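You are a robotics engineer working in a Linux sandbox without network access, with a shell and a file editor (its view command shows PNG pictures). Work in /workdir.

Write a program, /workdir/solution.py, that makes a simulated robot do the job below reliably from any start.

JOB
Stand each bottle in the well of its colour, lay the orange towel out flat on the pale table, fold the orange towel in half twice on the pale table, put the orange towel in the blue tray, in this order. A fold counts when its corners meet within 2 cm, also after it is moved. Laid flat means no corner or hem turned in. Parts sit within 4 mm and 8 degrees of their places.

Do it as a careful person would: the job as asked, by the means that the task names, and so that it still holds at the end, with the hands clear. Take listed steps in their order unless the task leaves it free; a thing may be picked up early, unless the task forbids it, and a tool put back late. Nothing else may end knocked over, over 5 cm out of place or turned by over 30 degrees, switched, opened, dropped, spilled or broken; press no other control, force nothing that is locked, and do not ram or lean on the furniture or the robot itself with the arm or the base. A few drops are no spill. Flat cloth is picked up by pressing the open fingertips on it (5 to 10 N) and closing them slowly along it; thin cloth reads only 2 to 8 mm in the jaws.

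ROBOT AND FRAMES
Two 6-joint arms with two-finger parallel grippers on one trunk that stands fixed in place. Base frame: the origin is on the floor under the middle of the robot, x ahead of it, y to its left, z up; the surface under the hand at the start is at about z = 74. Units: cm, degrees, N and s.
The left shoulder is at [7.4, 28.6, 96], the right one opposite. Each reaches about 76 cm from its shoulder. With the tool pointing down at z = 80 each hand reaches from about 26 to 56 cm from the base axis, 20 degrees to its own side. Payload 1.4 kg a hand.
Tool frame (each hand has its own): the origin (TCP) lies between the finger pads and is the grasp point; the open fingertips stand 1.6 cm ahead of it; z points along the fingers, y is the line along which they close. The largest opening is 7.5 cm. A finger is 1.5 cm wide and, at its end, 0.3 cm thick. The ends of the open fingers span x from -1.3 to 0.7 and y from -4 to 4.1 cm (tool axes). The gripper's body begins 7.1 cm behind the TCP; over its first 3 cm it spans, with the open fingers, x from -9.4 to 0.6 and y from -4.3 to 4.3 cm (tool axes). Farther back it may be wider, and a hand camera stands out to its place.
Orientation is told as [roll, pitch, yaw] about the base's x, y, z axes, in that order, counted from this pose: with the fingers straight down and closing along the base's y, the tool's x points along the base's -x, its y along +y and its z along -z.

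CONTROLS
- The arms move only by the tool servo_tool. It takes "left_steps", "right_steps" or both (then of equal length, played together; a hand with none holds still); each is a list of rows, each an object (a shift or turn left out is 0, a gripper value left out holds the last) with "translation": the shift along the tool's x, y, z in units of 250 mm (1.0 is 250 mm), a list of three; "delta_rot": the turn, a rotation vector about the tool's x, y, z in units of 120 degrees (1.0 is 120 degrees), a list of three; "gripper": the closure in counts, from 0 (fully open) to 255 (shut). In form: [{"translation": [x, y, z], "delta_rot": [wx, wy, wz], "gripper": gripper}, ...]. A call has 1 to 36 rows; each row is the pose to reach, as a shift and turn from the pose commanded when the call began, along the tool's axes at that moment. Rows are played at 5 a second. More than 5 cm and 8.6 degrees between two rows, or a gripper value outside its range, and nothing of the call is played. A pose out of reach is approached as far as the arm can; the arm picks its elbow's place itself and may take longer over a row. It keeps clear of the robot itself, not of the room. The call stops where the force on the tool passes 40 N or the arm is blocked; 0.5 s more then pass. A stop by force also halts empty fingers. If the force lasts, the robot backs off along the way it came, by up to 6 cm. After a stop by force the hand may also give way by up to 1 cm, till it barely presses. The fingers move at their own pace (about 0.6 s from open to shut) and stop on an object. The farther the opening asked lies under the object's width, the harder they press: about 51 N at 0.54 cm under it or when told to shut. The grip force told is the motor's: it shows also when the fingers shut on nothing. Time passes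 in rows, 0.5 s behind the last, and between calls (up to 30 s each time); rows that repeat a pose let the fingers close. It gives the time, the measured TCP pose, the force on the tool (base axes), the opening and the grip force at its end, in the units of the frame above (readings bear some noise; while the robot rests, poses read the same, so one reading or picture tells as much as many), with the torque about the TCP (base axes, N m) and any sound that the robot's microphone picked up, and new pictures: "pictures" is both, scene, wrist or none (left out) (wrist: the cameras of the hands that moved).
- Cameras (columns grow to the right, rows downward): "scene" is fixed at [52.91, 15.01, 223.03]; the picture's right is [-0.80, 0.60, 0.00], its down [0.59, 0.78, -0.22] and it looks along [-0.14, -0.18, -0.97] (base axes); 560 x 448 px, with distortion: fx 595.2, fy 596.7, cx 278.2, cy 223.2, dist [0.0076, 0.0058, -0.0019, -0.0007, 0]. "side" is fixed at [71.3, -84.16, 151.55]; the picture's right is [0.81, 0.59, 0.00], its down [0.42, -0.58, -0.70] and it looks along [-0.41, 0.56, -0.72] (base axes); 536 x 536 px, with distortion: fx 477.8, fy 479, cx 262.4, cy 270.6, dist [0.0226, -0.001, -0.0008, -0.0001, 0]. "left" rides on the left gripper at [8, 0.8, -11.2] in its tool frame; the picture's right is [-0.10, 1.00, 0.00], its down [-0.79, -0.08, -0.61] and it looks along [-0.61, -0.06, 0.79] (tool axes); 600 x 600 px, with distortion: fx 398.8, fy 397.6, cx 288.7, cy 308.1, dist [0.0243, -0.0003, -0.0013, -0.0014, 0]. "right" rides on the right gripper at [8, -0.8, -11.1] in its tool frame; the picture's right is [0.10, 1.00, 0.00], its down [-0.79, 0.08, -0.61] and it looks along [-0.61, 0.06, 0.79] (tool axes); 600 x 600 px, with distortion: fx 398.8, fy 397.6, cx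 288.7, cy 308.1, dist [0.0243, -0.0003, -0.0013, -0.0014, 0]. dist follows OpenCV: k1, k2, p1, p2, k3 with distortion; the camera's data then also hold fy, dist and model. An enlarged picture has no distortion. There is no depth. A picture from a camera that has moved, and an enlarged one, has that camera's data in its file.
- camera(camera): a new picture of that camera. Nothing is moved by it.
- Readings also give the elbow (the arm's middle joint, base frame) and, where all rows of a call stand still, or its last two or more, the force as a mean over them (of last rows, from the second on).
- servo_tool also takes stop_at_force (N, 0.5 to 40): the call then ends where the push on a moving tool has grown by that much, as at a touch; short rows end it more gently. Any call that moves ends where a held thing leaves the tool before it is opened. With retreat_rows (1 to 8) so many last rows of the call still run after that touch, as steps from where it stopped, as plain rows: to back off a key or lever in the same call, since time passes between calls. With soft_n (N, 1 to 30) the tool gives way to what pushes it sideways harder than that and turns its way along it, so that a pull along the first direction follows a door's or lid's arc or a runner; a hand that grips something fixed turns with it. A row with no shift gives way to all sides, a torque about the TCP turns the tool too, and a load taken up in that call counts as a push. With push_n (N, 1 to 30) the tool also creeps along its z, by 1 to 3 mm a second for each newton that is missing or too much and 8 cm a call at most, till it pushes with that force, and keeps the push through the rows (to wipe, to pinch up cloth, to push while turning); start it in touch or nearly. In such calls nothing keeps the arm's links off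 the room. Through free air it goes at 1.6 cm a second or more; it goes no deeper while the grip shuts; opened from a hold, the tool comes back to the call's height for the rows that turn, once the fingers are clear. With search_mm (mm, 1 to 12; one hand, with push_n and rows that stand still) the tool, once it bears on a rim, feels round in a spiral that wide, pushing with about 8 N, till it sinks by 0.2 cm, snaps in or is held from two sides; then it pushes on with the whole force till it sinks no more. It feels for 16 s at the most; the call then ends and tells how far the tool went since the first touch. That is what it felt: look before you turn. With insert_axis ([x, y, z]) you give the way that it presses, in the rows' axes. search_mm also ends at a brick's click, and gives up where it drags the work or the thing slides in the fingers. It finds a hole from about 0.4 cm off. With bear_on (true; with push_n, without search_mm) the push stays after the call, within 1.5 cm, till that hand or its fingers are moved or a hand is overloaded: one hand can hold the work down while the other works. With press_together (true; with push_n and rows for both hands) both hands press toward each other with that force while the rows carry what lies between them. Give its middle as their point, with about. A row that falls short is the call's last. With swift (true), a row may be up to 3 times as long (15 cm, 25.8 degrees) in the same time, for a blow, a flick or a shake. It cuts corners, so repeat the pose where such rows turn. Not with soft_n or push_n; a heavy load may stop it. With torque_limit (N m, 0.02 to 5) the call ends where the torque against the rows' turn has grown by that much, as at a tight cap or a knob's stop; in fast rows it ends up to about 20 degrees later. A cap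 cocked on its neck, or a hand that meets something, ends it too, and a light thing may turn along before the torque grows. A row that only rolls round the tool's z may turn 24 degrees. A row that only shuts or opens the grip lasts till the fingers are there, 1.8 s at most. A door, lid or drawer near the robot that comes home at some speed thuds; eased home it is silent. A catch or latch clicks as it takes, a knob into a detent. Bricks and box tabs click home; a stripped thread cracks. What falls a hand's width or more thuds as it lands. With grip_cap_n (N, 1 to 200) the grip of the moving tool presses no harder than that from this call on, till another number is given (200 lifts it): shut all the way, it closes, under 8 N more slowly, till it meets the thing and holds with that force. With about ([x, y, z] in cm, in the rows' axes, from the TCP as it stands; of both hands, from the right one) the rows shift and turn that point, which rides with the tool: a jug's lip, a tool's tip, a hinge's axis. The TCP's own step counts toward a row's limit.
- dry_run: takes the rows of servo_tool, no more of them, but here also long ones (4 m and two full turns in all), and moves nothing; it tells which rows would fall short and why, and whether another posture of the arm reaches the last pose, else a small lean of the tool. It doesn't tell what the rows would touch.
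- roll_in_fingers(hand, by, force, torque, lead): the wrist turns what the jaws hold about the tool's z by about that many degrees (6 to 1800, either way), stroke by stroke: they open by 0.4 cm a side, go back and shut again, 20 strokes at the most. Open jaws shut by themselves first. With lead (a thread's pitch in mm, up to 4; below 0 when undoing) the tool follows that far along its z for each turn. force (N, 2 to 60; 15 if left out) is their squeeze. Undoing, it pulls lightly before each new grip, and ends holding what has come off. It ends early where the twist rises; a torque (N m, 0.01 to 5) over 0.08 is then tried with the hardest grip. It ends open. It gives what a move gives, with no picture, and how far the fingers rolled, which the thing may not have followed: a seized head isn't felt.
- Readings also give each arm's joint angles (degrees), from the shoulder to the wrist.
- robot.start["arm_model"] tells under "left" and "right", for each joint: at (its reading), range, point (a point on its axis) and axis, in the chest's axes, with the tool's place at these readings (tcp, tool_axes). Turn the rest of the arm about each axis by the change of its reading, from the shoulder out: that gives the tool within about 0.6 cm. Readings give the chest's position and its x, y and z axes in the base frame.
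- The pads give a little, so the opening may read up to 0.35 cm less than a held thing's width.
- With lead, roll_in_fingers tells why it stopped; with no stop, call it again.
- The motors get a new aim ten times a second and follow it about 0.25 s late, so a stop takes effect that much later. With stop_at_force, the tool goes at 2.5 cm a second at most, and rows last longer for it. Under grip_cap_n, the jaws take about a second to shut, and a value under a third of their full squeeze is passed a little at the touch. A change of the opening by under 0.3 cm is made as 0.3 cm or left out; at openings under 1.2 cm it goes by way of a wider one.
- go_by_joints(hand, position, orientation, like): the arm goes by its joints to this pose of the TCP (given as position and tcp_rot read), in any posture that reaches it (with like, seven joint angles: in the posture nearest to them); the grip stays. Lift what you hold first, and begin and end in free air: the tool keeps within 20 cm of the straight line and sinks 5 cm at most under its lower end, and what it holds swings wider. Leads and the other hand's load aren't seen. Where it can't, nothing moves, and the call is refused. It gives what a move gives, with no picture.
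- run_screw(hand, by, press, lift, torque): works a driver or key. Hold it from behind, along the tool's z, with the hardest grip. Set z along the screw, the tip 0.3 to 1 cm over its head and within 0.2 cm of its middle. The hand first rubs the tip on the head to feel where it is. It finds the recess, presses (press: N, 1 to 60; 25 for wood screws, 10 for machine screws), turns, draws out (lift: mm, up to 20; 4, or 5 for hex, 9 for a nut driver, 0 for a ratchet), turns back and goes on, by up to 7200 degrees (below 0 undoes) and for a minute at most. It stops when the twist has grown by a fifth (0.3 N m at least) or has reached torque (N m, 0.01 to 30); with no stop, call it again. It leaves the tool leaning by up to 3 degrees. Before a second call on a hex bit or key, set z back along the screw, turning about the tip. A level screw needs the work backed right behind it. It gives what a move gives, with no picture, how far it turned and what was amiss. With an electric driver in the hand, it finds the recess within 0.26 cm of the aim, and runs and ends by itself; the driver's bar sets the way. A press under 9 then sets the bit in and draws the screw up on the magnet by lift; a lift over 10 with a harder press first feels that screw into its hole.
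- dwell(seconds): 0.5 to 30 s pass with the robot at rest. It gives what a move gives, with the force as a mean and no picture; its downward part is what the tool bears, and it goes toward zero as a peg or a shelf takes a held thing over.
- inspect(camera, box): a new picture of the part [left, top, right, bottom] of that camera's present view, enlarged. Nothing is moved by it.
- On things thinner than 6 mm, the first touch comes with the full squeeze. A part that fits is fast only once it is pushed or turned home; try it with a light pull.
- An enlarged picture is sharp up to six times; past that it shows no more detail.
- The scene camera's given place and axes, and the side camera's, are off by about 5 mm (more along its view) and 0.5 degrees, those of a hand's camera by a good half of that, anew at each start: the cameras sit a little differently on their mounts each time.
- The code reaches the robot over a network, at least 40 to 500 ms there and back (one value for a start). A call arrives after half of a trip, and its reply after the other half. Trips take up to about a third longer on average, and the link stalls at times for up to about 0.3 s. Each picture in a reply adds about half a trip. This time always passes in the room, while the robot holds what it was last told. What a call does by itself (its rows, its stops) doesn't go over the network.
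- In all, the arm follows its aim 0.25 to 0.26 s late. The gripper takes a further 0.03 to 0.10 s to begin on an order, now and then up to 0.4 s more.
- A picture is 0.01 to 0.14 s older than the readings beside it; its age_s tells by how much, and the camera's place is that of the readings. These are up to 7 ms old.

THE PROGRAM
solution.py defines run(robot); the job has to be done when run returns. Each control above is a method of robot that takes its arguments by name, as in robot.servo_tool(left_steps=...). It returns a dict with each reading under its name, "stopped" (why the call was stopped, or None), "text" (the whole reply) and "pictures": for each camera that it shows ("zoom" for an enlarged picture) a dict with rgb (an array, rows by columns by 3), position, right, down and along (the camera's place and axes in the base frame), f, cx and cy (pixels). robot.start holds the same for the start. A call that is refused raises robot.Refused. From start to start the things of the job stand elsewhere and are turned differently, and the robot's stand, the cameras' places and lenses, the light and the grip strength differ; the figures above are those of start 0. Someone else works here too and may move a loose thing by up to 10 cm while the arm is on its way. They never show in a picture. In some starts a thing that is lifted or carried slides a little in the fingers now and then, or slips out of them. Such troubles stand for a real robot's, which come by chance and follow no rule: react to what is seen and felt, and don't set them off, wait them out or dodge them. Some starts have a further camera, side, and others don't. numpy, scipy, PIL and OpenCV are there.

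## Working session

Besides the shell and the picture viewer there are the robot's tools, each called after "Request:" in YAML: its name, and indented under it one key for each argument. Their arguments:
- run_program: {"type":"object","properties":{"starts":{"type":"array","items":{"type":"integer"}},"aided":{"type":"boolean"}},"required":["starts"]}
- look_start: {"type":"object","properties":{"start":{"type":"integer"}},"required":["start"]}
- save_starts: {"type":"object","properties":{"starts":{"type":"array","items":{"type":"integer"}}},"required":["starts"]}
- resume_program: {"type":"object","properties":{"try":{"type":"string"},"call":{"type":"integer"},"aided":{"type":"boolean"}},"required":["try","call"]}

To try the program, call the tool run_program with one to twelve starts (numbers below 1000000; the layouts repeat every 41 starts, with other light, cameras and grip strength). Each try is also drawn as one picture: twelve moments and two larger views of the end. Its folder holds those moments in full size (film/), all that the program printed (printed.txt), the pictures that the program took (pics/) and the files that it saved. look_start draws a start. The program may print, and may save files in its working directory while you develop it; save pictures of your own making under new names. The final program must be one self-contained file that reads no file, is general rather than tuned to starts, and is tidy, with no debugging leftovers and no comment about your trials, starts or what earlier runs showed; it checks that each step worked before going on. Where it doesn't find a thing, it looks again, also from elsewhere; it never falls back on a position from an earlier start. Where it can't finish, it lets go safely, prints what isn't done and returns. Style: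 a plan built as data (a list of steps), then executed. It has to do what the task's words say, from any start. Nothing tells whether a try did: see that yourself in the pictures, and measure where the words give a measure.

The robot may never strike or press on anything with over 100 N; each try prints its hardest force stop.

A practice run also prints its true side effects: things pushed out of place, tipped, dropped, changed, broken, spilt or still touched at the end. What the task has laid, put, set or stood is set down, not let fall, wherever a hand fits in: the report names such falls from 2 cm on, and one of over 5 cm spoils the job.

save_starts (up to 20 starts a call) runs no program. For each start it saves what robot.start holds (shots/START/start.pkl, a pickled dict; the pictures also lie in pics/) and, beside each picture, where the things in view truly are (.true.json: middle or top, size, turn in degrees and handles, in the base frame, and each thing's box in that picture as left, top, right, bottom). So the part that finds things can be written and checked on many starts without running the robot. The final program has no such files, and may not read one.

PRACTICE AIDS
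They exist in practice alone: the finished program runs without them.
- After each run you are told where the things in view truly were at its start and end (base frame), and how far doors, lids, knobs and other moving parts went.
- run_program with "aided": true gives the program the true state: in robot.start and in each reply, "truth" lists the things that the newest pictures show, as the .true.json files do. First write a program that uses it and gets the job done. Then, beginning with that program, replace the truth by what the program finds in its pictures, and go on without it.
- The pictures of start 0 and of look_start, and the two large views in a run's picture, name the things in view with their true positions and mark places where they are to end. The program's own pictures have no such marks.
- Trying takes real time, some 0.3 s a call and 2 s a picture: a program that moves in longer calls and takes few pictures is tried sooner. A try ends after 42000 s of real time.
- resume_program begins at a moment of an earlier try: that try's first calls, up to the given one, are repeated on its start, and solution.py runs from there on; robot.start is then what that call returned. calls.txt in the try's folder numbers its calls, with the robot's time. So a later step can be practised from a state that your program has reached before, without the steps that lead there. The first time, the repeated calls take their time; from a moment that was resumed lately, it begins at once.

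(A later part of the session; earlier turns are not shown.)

```bash
cd /workdir && python3 - <<'E'
import sys; sys.path.insert(0,'dev')
from v import *
from sol import *
ims=[];lab=[]
for r in ['006_start1','006_start3','006_start7','006_start22','006_start27']:
    V={v.n:v for v in views(r)}
    v=V[26];t=v.truth['orange towel']
    g=Grid.around(t['centre'],19,0.075)
    im=np.clip(v.from_above(v.rgb,g,74.5)*v.balance,0,255).astype(np.uint8)
    for k,c in enumerate(t['own_corners']):
        p=g.pixel(v.point(v.pixel(c),74.5)).astype(int);cv2.putText(im,str(k),tuple(p),0,.5,(0,0,255),1)
    ims.append(im);lab.append(r)
ims.append(V[30].rgb);lab.append('wrist')
montage(ims,3,'viz/a.jpg',lab,510)
E
```

```text
(no output)
```

View /workdir/viz/a.jpg

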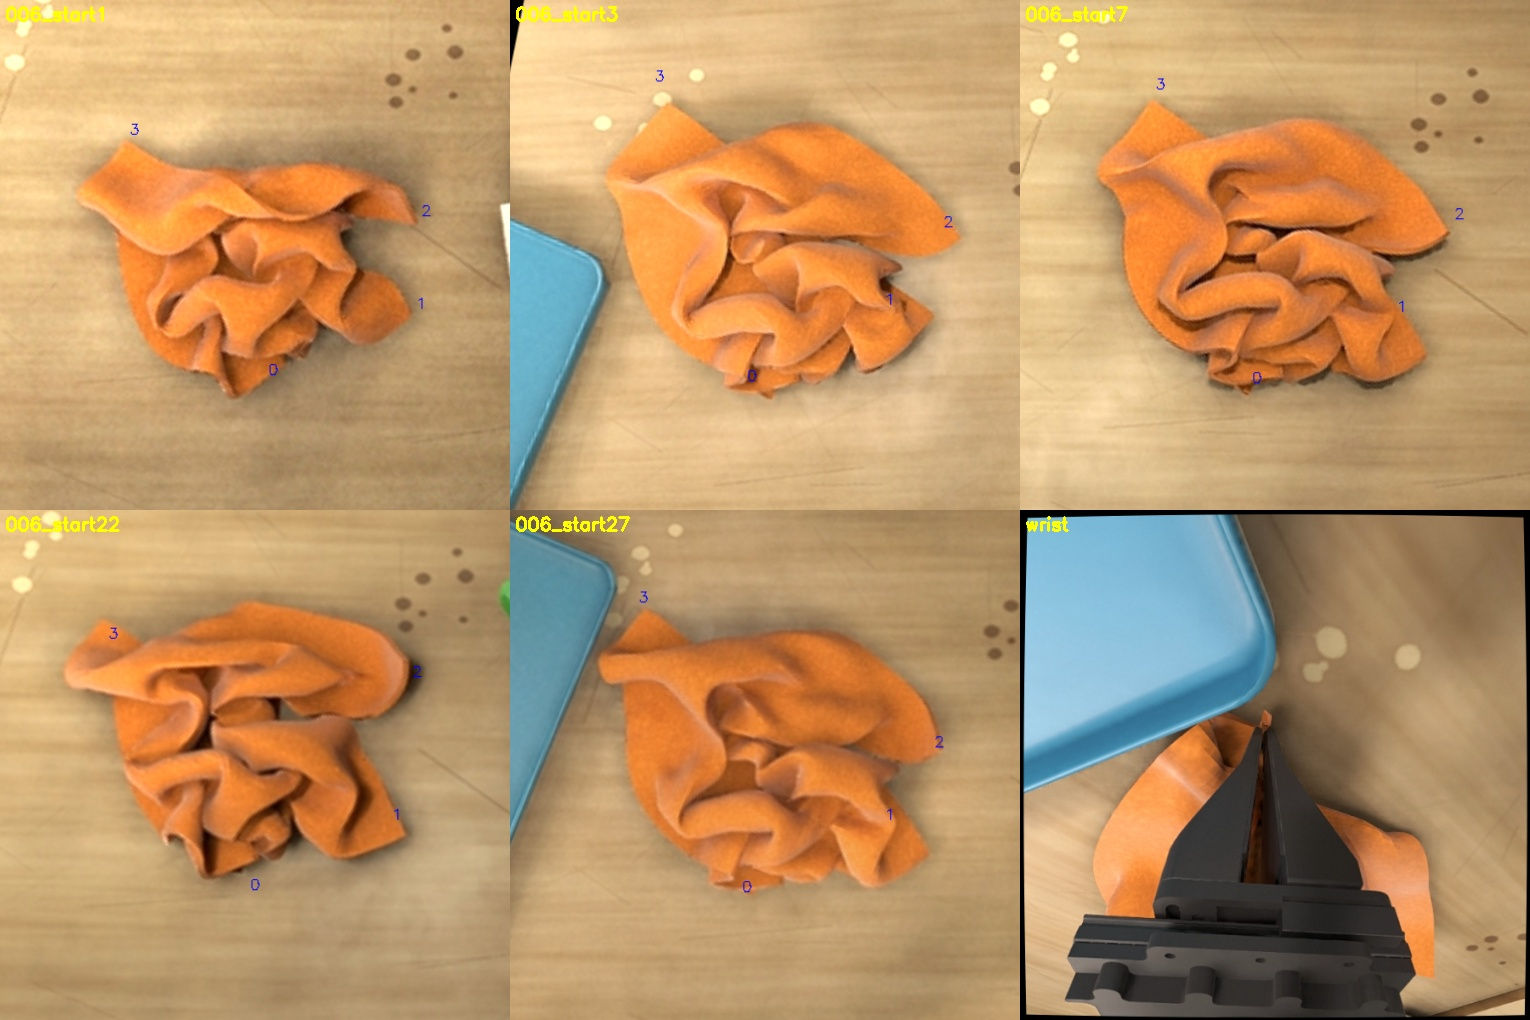

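```bash
cd /workdir && python3 - <<'E'
import sys; sys.path.insert(0,'dev')
from v import *
from sol import *
ims=[];lab=[]
for r in ['006_start1','006_start3','006_start7','006_start22','006_start27']:
  for v in views(r):
    if v.n in (35,47,52,70) and v.name=='scene':
        t=v.truth['orange towel']
        g=Grid((15,-45),(80,25),0.2)
        im=np.clip(v.from_above(v.rgb,g,74.5)*v.balance,0,255).astype(np.uint8)
        for k,c in enumerate(t['own_corners']):
            p=g.pixel(v.point(v.pixel(c),74.5)).astype(int);cv2.putText(im,str(k),tuple(p),0,.6,(0,0,255),2)
        ims.append(im);lab.append(r[9:]+' %d'%v.n)
montage(ims,5,'viz/a.jpg',lab,350)
E
cat src/t3.py | head -60; cat src/t4.py | head -50
```

```text
AREA=np.array([[18,-42,74],[72,-42,74],[72,15,74],[18,15,74.]])
def corners(rig,side=True):
    rig.look(AREA)
    if side: rig.call('inspect',camera='side',box=[170,60,430,320])
    t=truth('orange towel');dbg('towel',{k:v for k,v in t.items() if k not in('name','box','corners')});return np.array(t['own_corners'])
def true_obstacles():
    o=[]
    for n,t in _S['truth'].items():
        if 'foot_top_z' in t and t['tilt']<20: o.append(Box(Pose(np.array(t['centre']),turn('z',t['yaw'])),np.array(t['size'])/2,0.))
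    return o
def fold(rig,held,free,L,O,get=lambda c:c):
    c=get(corners(rig,False))
    a,b=c[held[0]],c[held[1]];e=unit(at_height(b-a,0));d=np.cross(UP,e);d*=np.sign(d@(c[free[0]]-a))
    cost,poses=plan_pinches(rig,[Pinch(a+1.5*e+1.5*d,bearing(d)),Pinch(b-1.5*e+1.5*d,bearing(d))],O);dbg('cost',cost,{h:(yaw_of(p.R),p.R[:,2]) for h,p in poses.items()})
    hover(rig,poses,O)
    pinch_cloth(rig,poses)
    for h in poses: rig.hand_view(h)
    base={h:placed(p,FINGERTIP) for h,p in poses.items()};yaws={h:yaw_of(p.R) for h,p in poses.items()}
    def path(*sh): return {h:[base[h]+s*d+z*UP for s,z in sh] for h in base}
    carry(rig,path((L*.3,L*.45),(L*.45,L*.8),(L*.4,L+2),(0,L+2)),yaws,O,speed=14,rest=3);corners(rig)
    carry(rig,path((0,L-1),(L/4,L*.75-2),(L/2,L/2-2)),yaws,O,speed=10);c=get(corners(rig))
    a,b=c[free[0]],c[free[1]];e=unit(at_height(b-a,0));d2=np.cross(UP,e);d=d2*np.sign(d2@d)
    base=dict(zip(poses,(at_height(a+1.5*e+1.5*d,74),at_height(b-1.5*e+1.5*d,74))))
    carry(rig,path((L/4,L/4+3),(1,4),(0,3)),yaws,O,speed=10);corners(rig)
    let_go(rig,tuple(poses),O);clear_view(rig,Grid((20,-35),(52,5),4).points().reshape(-1,3));corners(rig)
def run(robot):
    rig=resumed_rig(robot);O=true_obstacles();yc=-14
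    try:
        def path(*xz): return {h:[np.array([x,yc+13.4*s,z]) for x,z in xz] for h,s in HANDS.items()}
        yaws={'left':-90,'right':90}
        carry(rig,path((52,123),(68,122)),yaws,O,speed=12,rest=3);corners(rig,False)
        for p in ([(68,118),(62,112.5)],[(56,107),(44,96)],[(30,83)],[(22.5,77.5)]):
            carry(rig,path(*p),yaws,O,speed=12);corners(rig);dbg({h:(yaw_of(a.aim.R),a.aim.R[:,2]) for h,a in rig.arms.items()})
        let_go(rig,HANDS,O);clear_view(rig,Grid((20,-35),(52,5),4).points().reshape(-1,3))
        fold(rig,(1,0),(2,3),45,O)
        c=np.array(truth('orange towel')['own_corners']);d=np.cross(unit(at_height(c[1]+c[2]-c[0]-c[3],0)),UP)
        def get(c):
            a,b=(c[1]+c[2])/2,(c[0]+c[3])/2
            return np.array([a,a+21.8*d,b,b+21.8*d])
    except Trouble as e: print('trouble',e)

def creep(rig,hands,widths,**k):
    ways={h:[Pose(placed(rig.arms[h].aim,[0.12*(i%2),0,0]),rig.arms[h].aim.R) for i in range(1,len(widths)+1)] for h in hands}
    return rig.move(ways,opening=widths,**k)
def trial(rig,O,V,op,spread=True):
    c=np.array(truth('orange towel')['own_corners']);poses={};D={}
    for h,(kind,inset,side) in V.items():
        i,j=(2,3) if h=='left' else (3,2)
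        e=unit(at_height(c[j]-c[i],0));d=np.cross(UP,e);d*=np.sign(d[0])
        u=unit(d+e) if kind=='diag' else d
        p=at_height(c[i]+inset*u+(0 if kind=='diag' else 1.2)*e,74+np.sin(np.radians(side))*op/2)
        opts=[tip_pose(p,attitude(bearing(u)-90*s,0,s*side)) for s in (1,-1)]
        poses[h]=min(opts,key=lambda P:awkwardness(rig,h,stacked([P,shifted(P,8*UP)]),O,op).sum()+1e-3*P.R[1,0]*-HANDS[h]);D[h]=u
    dbg('TRIAL',V,op)
    rig.travel({h:route(rig,h,shifted(P,8*UP),O) for h,P in poses.items()},opening=op)
    rig.travel({h:[shifted(P,z*UP) for z in (3,1.5,0.6)] for h,P in poses.items()},loaded=True)
    if any(v[2] for v in V.values()):
        rig.travel({h:[shifted(P,-.15*UP),shifted(P,-.15*UP+2.5*D[h])] for h,P in poses.items()},speed=4,loaded=True)
        for h in V: rig.hand_view(h)
        rig.set_jaws(V,0.,loaded=True)
    elif creep(rig,V,[op]*3+[*np.arange(op,1.2,-.45),0],push_n=6): rig.set_jaws(V,0.,push_n=6)
    rig.travel({h:[shifted(P,8*UP+4*heading(0))] for h,P in poses.items()},speed=8)
    for h in V: rig.hand_view(h)
    c=np.array(truth('orange towel')['own_corners'])
    for h in V: dbg('RESULT',h,V[h],'w',rig.arms[h].opening,'corner in tool',local(rig.arms[h].pose,c[2 if h=='left' else 3])-FINGERTIP)
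    rig.travel({h:[shifted(tip_pose(at_height(placed(P,FINGERTIP),74.6 if not V[h][2] else 75.8),P.R),0*heading(0))] for h,P in poses.items()},speed=8,loaded=True)
    if spread: creep(rig,V,[0,0,0,1.5,2.5,3.5,4.5,5.5,6.5,7.5],push_n=3)
    else: rig.set_jaws(V,2.5,loaded=True)
    rig.travel({h:[shifted(rig.arms[h].aim,-5*P.R[:,2]),shifted(P,8*UP-4*D[h]*bool(V[h][2]))] for h,P in poses.items()})
    [rig.hand_view(h) for h in V];t=truth('orange towel');dbg('AFTER',t['own_corners'][2:],t['lies_open'])
def run(robot):
    rig=resumed_rig(robot);O=true_obstacles();yc=-14
    try:
        def path(*xz): return {h:[np.array([x,yc+12*s,z]) for x,z in xz] for h,s in HANDS.items()}
        yaws={'left':-90,'right':90}
        carry(rig,path((22,121)),yaws,O,speed=12,rest=3)
        carry(rig,path((40,112.5),(51,102),(64,90),(64,79)),yaws,O,speed=23)
        let_go(rig,HANDS,O);corners(rig,False)
    except Trouble as e: print('trouble',e)
    for V,op,sp in (({'left':('diag',0.8,0),'right':('perp',0.5,0)},3.,False),({'left':('diag',1.3,0),'right':('perp',1.3,0)},4.5,False),({'left':('diag',2.5,0),'right':('perp',2.0,0)},3.2,False)):
        try: trial(rig,O,V,op,sp)
        except Trouble as e: print('trouble',e);rig.set_jaws(HANDS,4.);raise_hands(rig,O)
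```

View /workdir/viz/a.jpg

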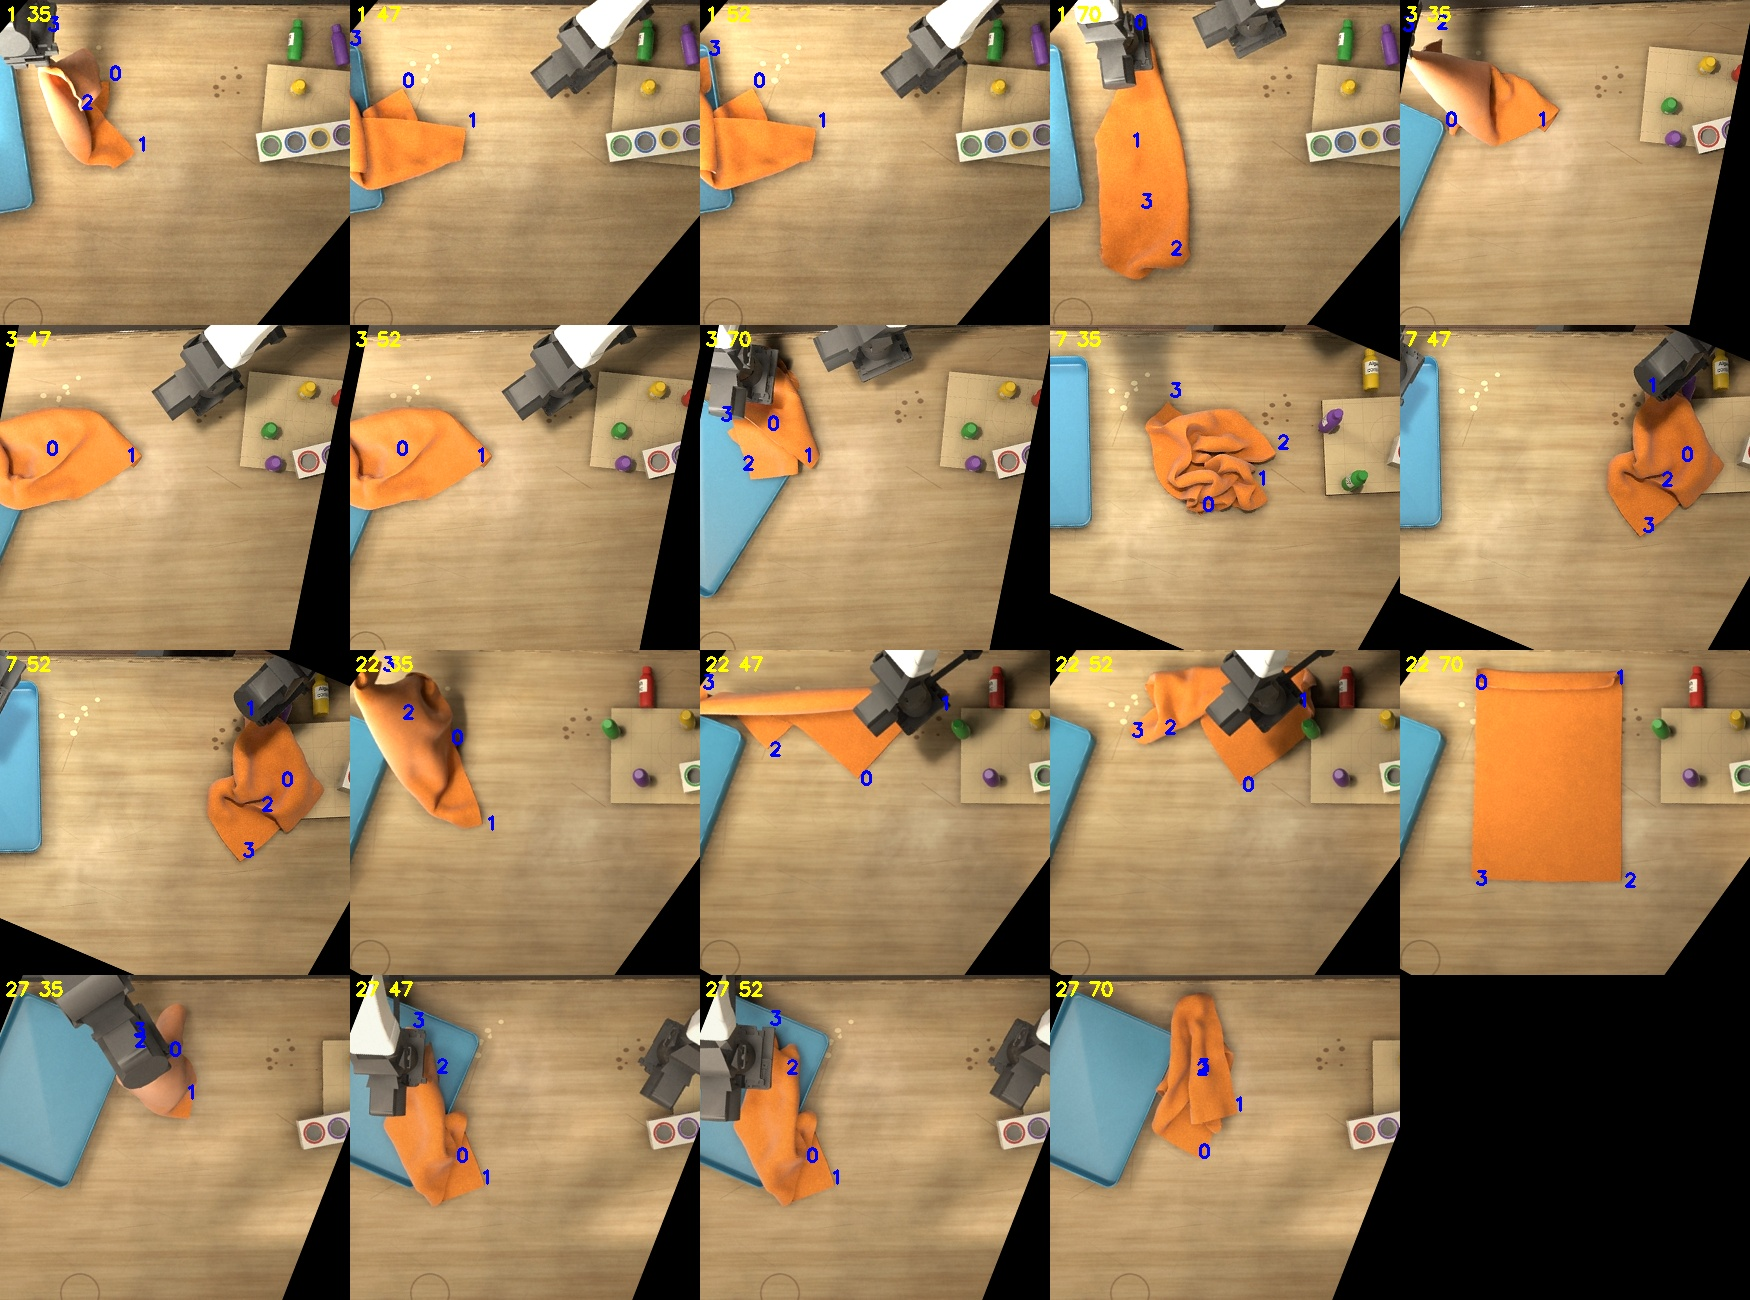

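```bash
cd /workdir && python3 - <<'E'
import sys; sys.path.insert(0,'dev')
from v import *
from sol import *
ims=[];lab=[]
for r in ['006_start1','006_start3','006_start7','006_start22','006_start27']:
    V={v.n:v for v in views(r)}
    v=V[24]
    ims.append(np.clip(v.rgb*v.balance,0,255).astype(np.uint8));lab.append(r);print(v.pose.p, v.K[0,0],V[23].K[0,0],V[25].K[0,0])
ims.append(np.clip(V[23].rgb*v.balance,0,255).astype(np.uint8));lab.append('wide')
montage(ims,3,'viz/a.jpg',lab,560)
E
```

```text
[ 53.48   0.35 228.14] 1185.3 595.2 1552.8
[ 49.94  -3.19 198.51] 961.1 496.5 1281.0
[ 71.98 -24.96 187.88] 1121.4 582.5 1451.4
[ 63.02  29.55 226.84] 1219.2 646.9 1602.0
[ 32.08  -8.54 198.6 ] 1061.5 484.6 1389.7
```

View /workdir/viz/a.jpg

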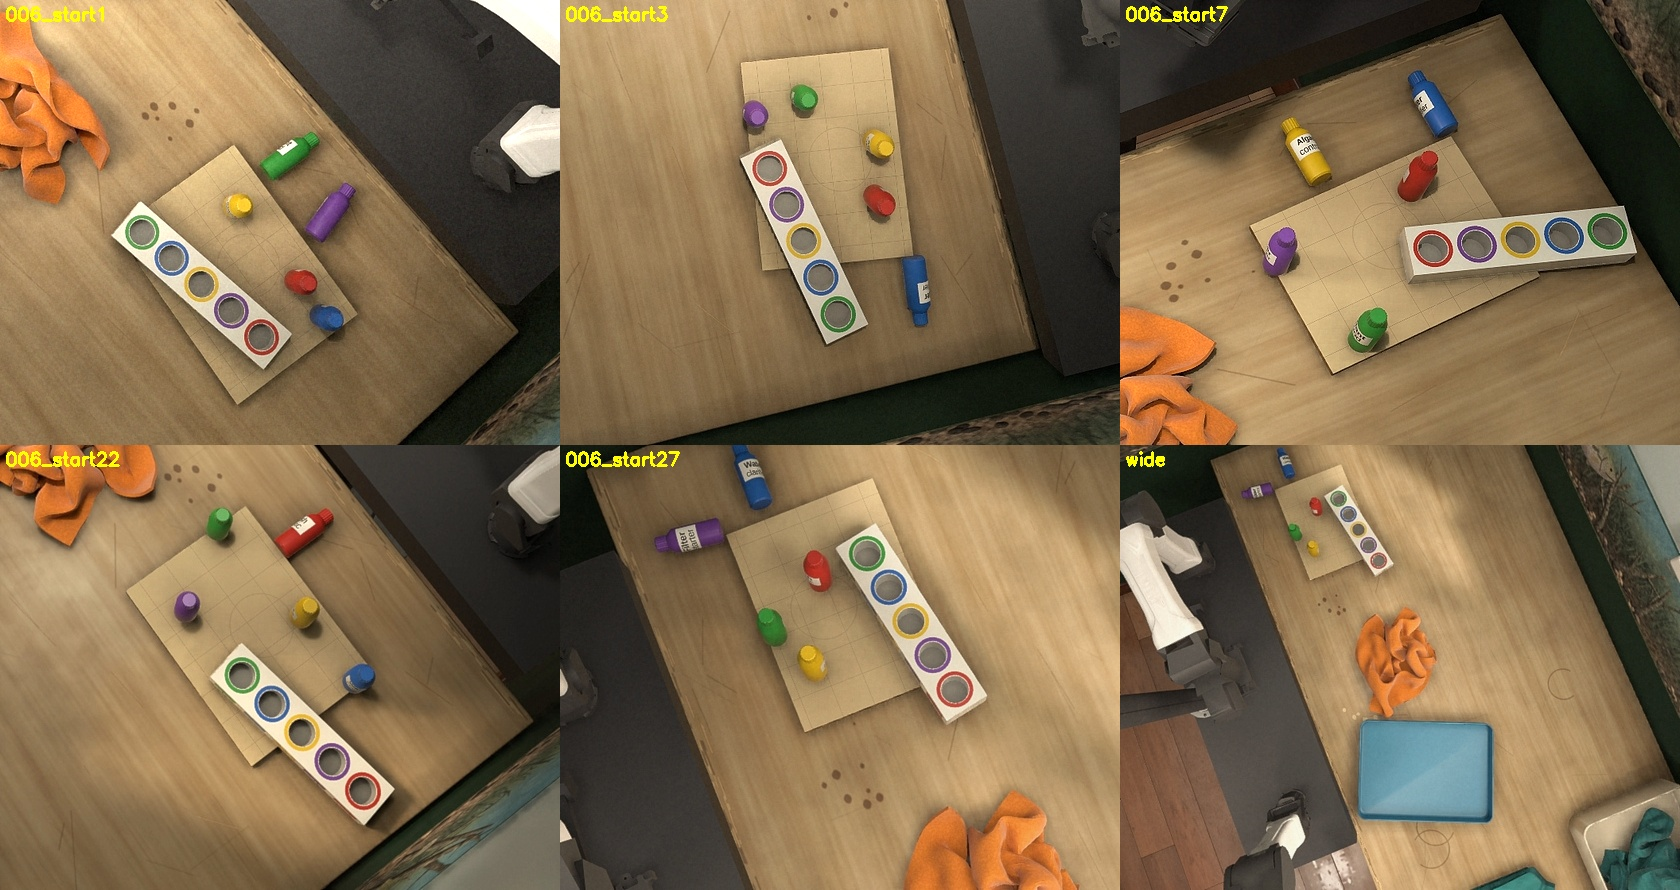

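```bash
cd /workdir && python3 - <<'E'
import sys; sys.path.insert(0,'dev')
from v import *
from sol import *
def tint(view):
    c=np.log(blurred(view.rgb,0.8)*view.balance+8)
    return np.stack([c[...,0]-c[...,1]-.04, c[...,1]-c[...,2]-.08],-1),c
C={"red":(8,22,.55,(255,0,0)),"purple":(-55,25,.35,(160,0,255)),"yellow":(84,13,.6,(255,255,0)),"blue":(-140,18,.4,(0,0,255)),"green":(135,22,.45,(0,255,0)),"tray":(-165,7,.2,(0,255,255))}
ims=[];lab=[]
for r in ['006_start1','006_start3','006_start7','006_start22','006_start27']:
    V={v.n:v for v in views(r)};cal=pickle.load(open(f'runs/{r}/cal.pkl','rb'))
    L=[v for v in V.values() if v.name=='left']
    for v in (L[0],L[3],V[35]):
        v.balance=cal['balance'][v.name]
        t,c=tint(v);o=np.zeros_like(v.rgb)+60
        for h,w,s,col in C.values(): o[(abs(wrapped(bearing(t)-h))<w)&(norm(t)>s)]=col
        o[(t[...,0]>.32)&(abs(bearing(t)-50)<20)]=(255,130,0)
        ims+=[np.clip(v.rgb*v.balance,0,255).astype(np.uint8),o];lab+=[r[4:],'']
montage(ims,6,'viz/a.jpg',lab,290)
E
```

```text
(no output)
```

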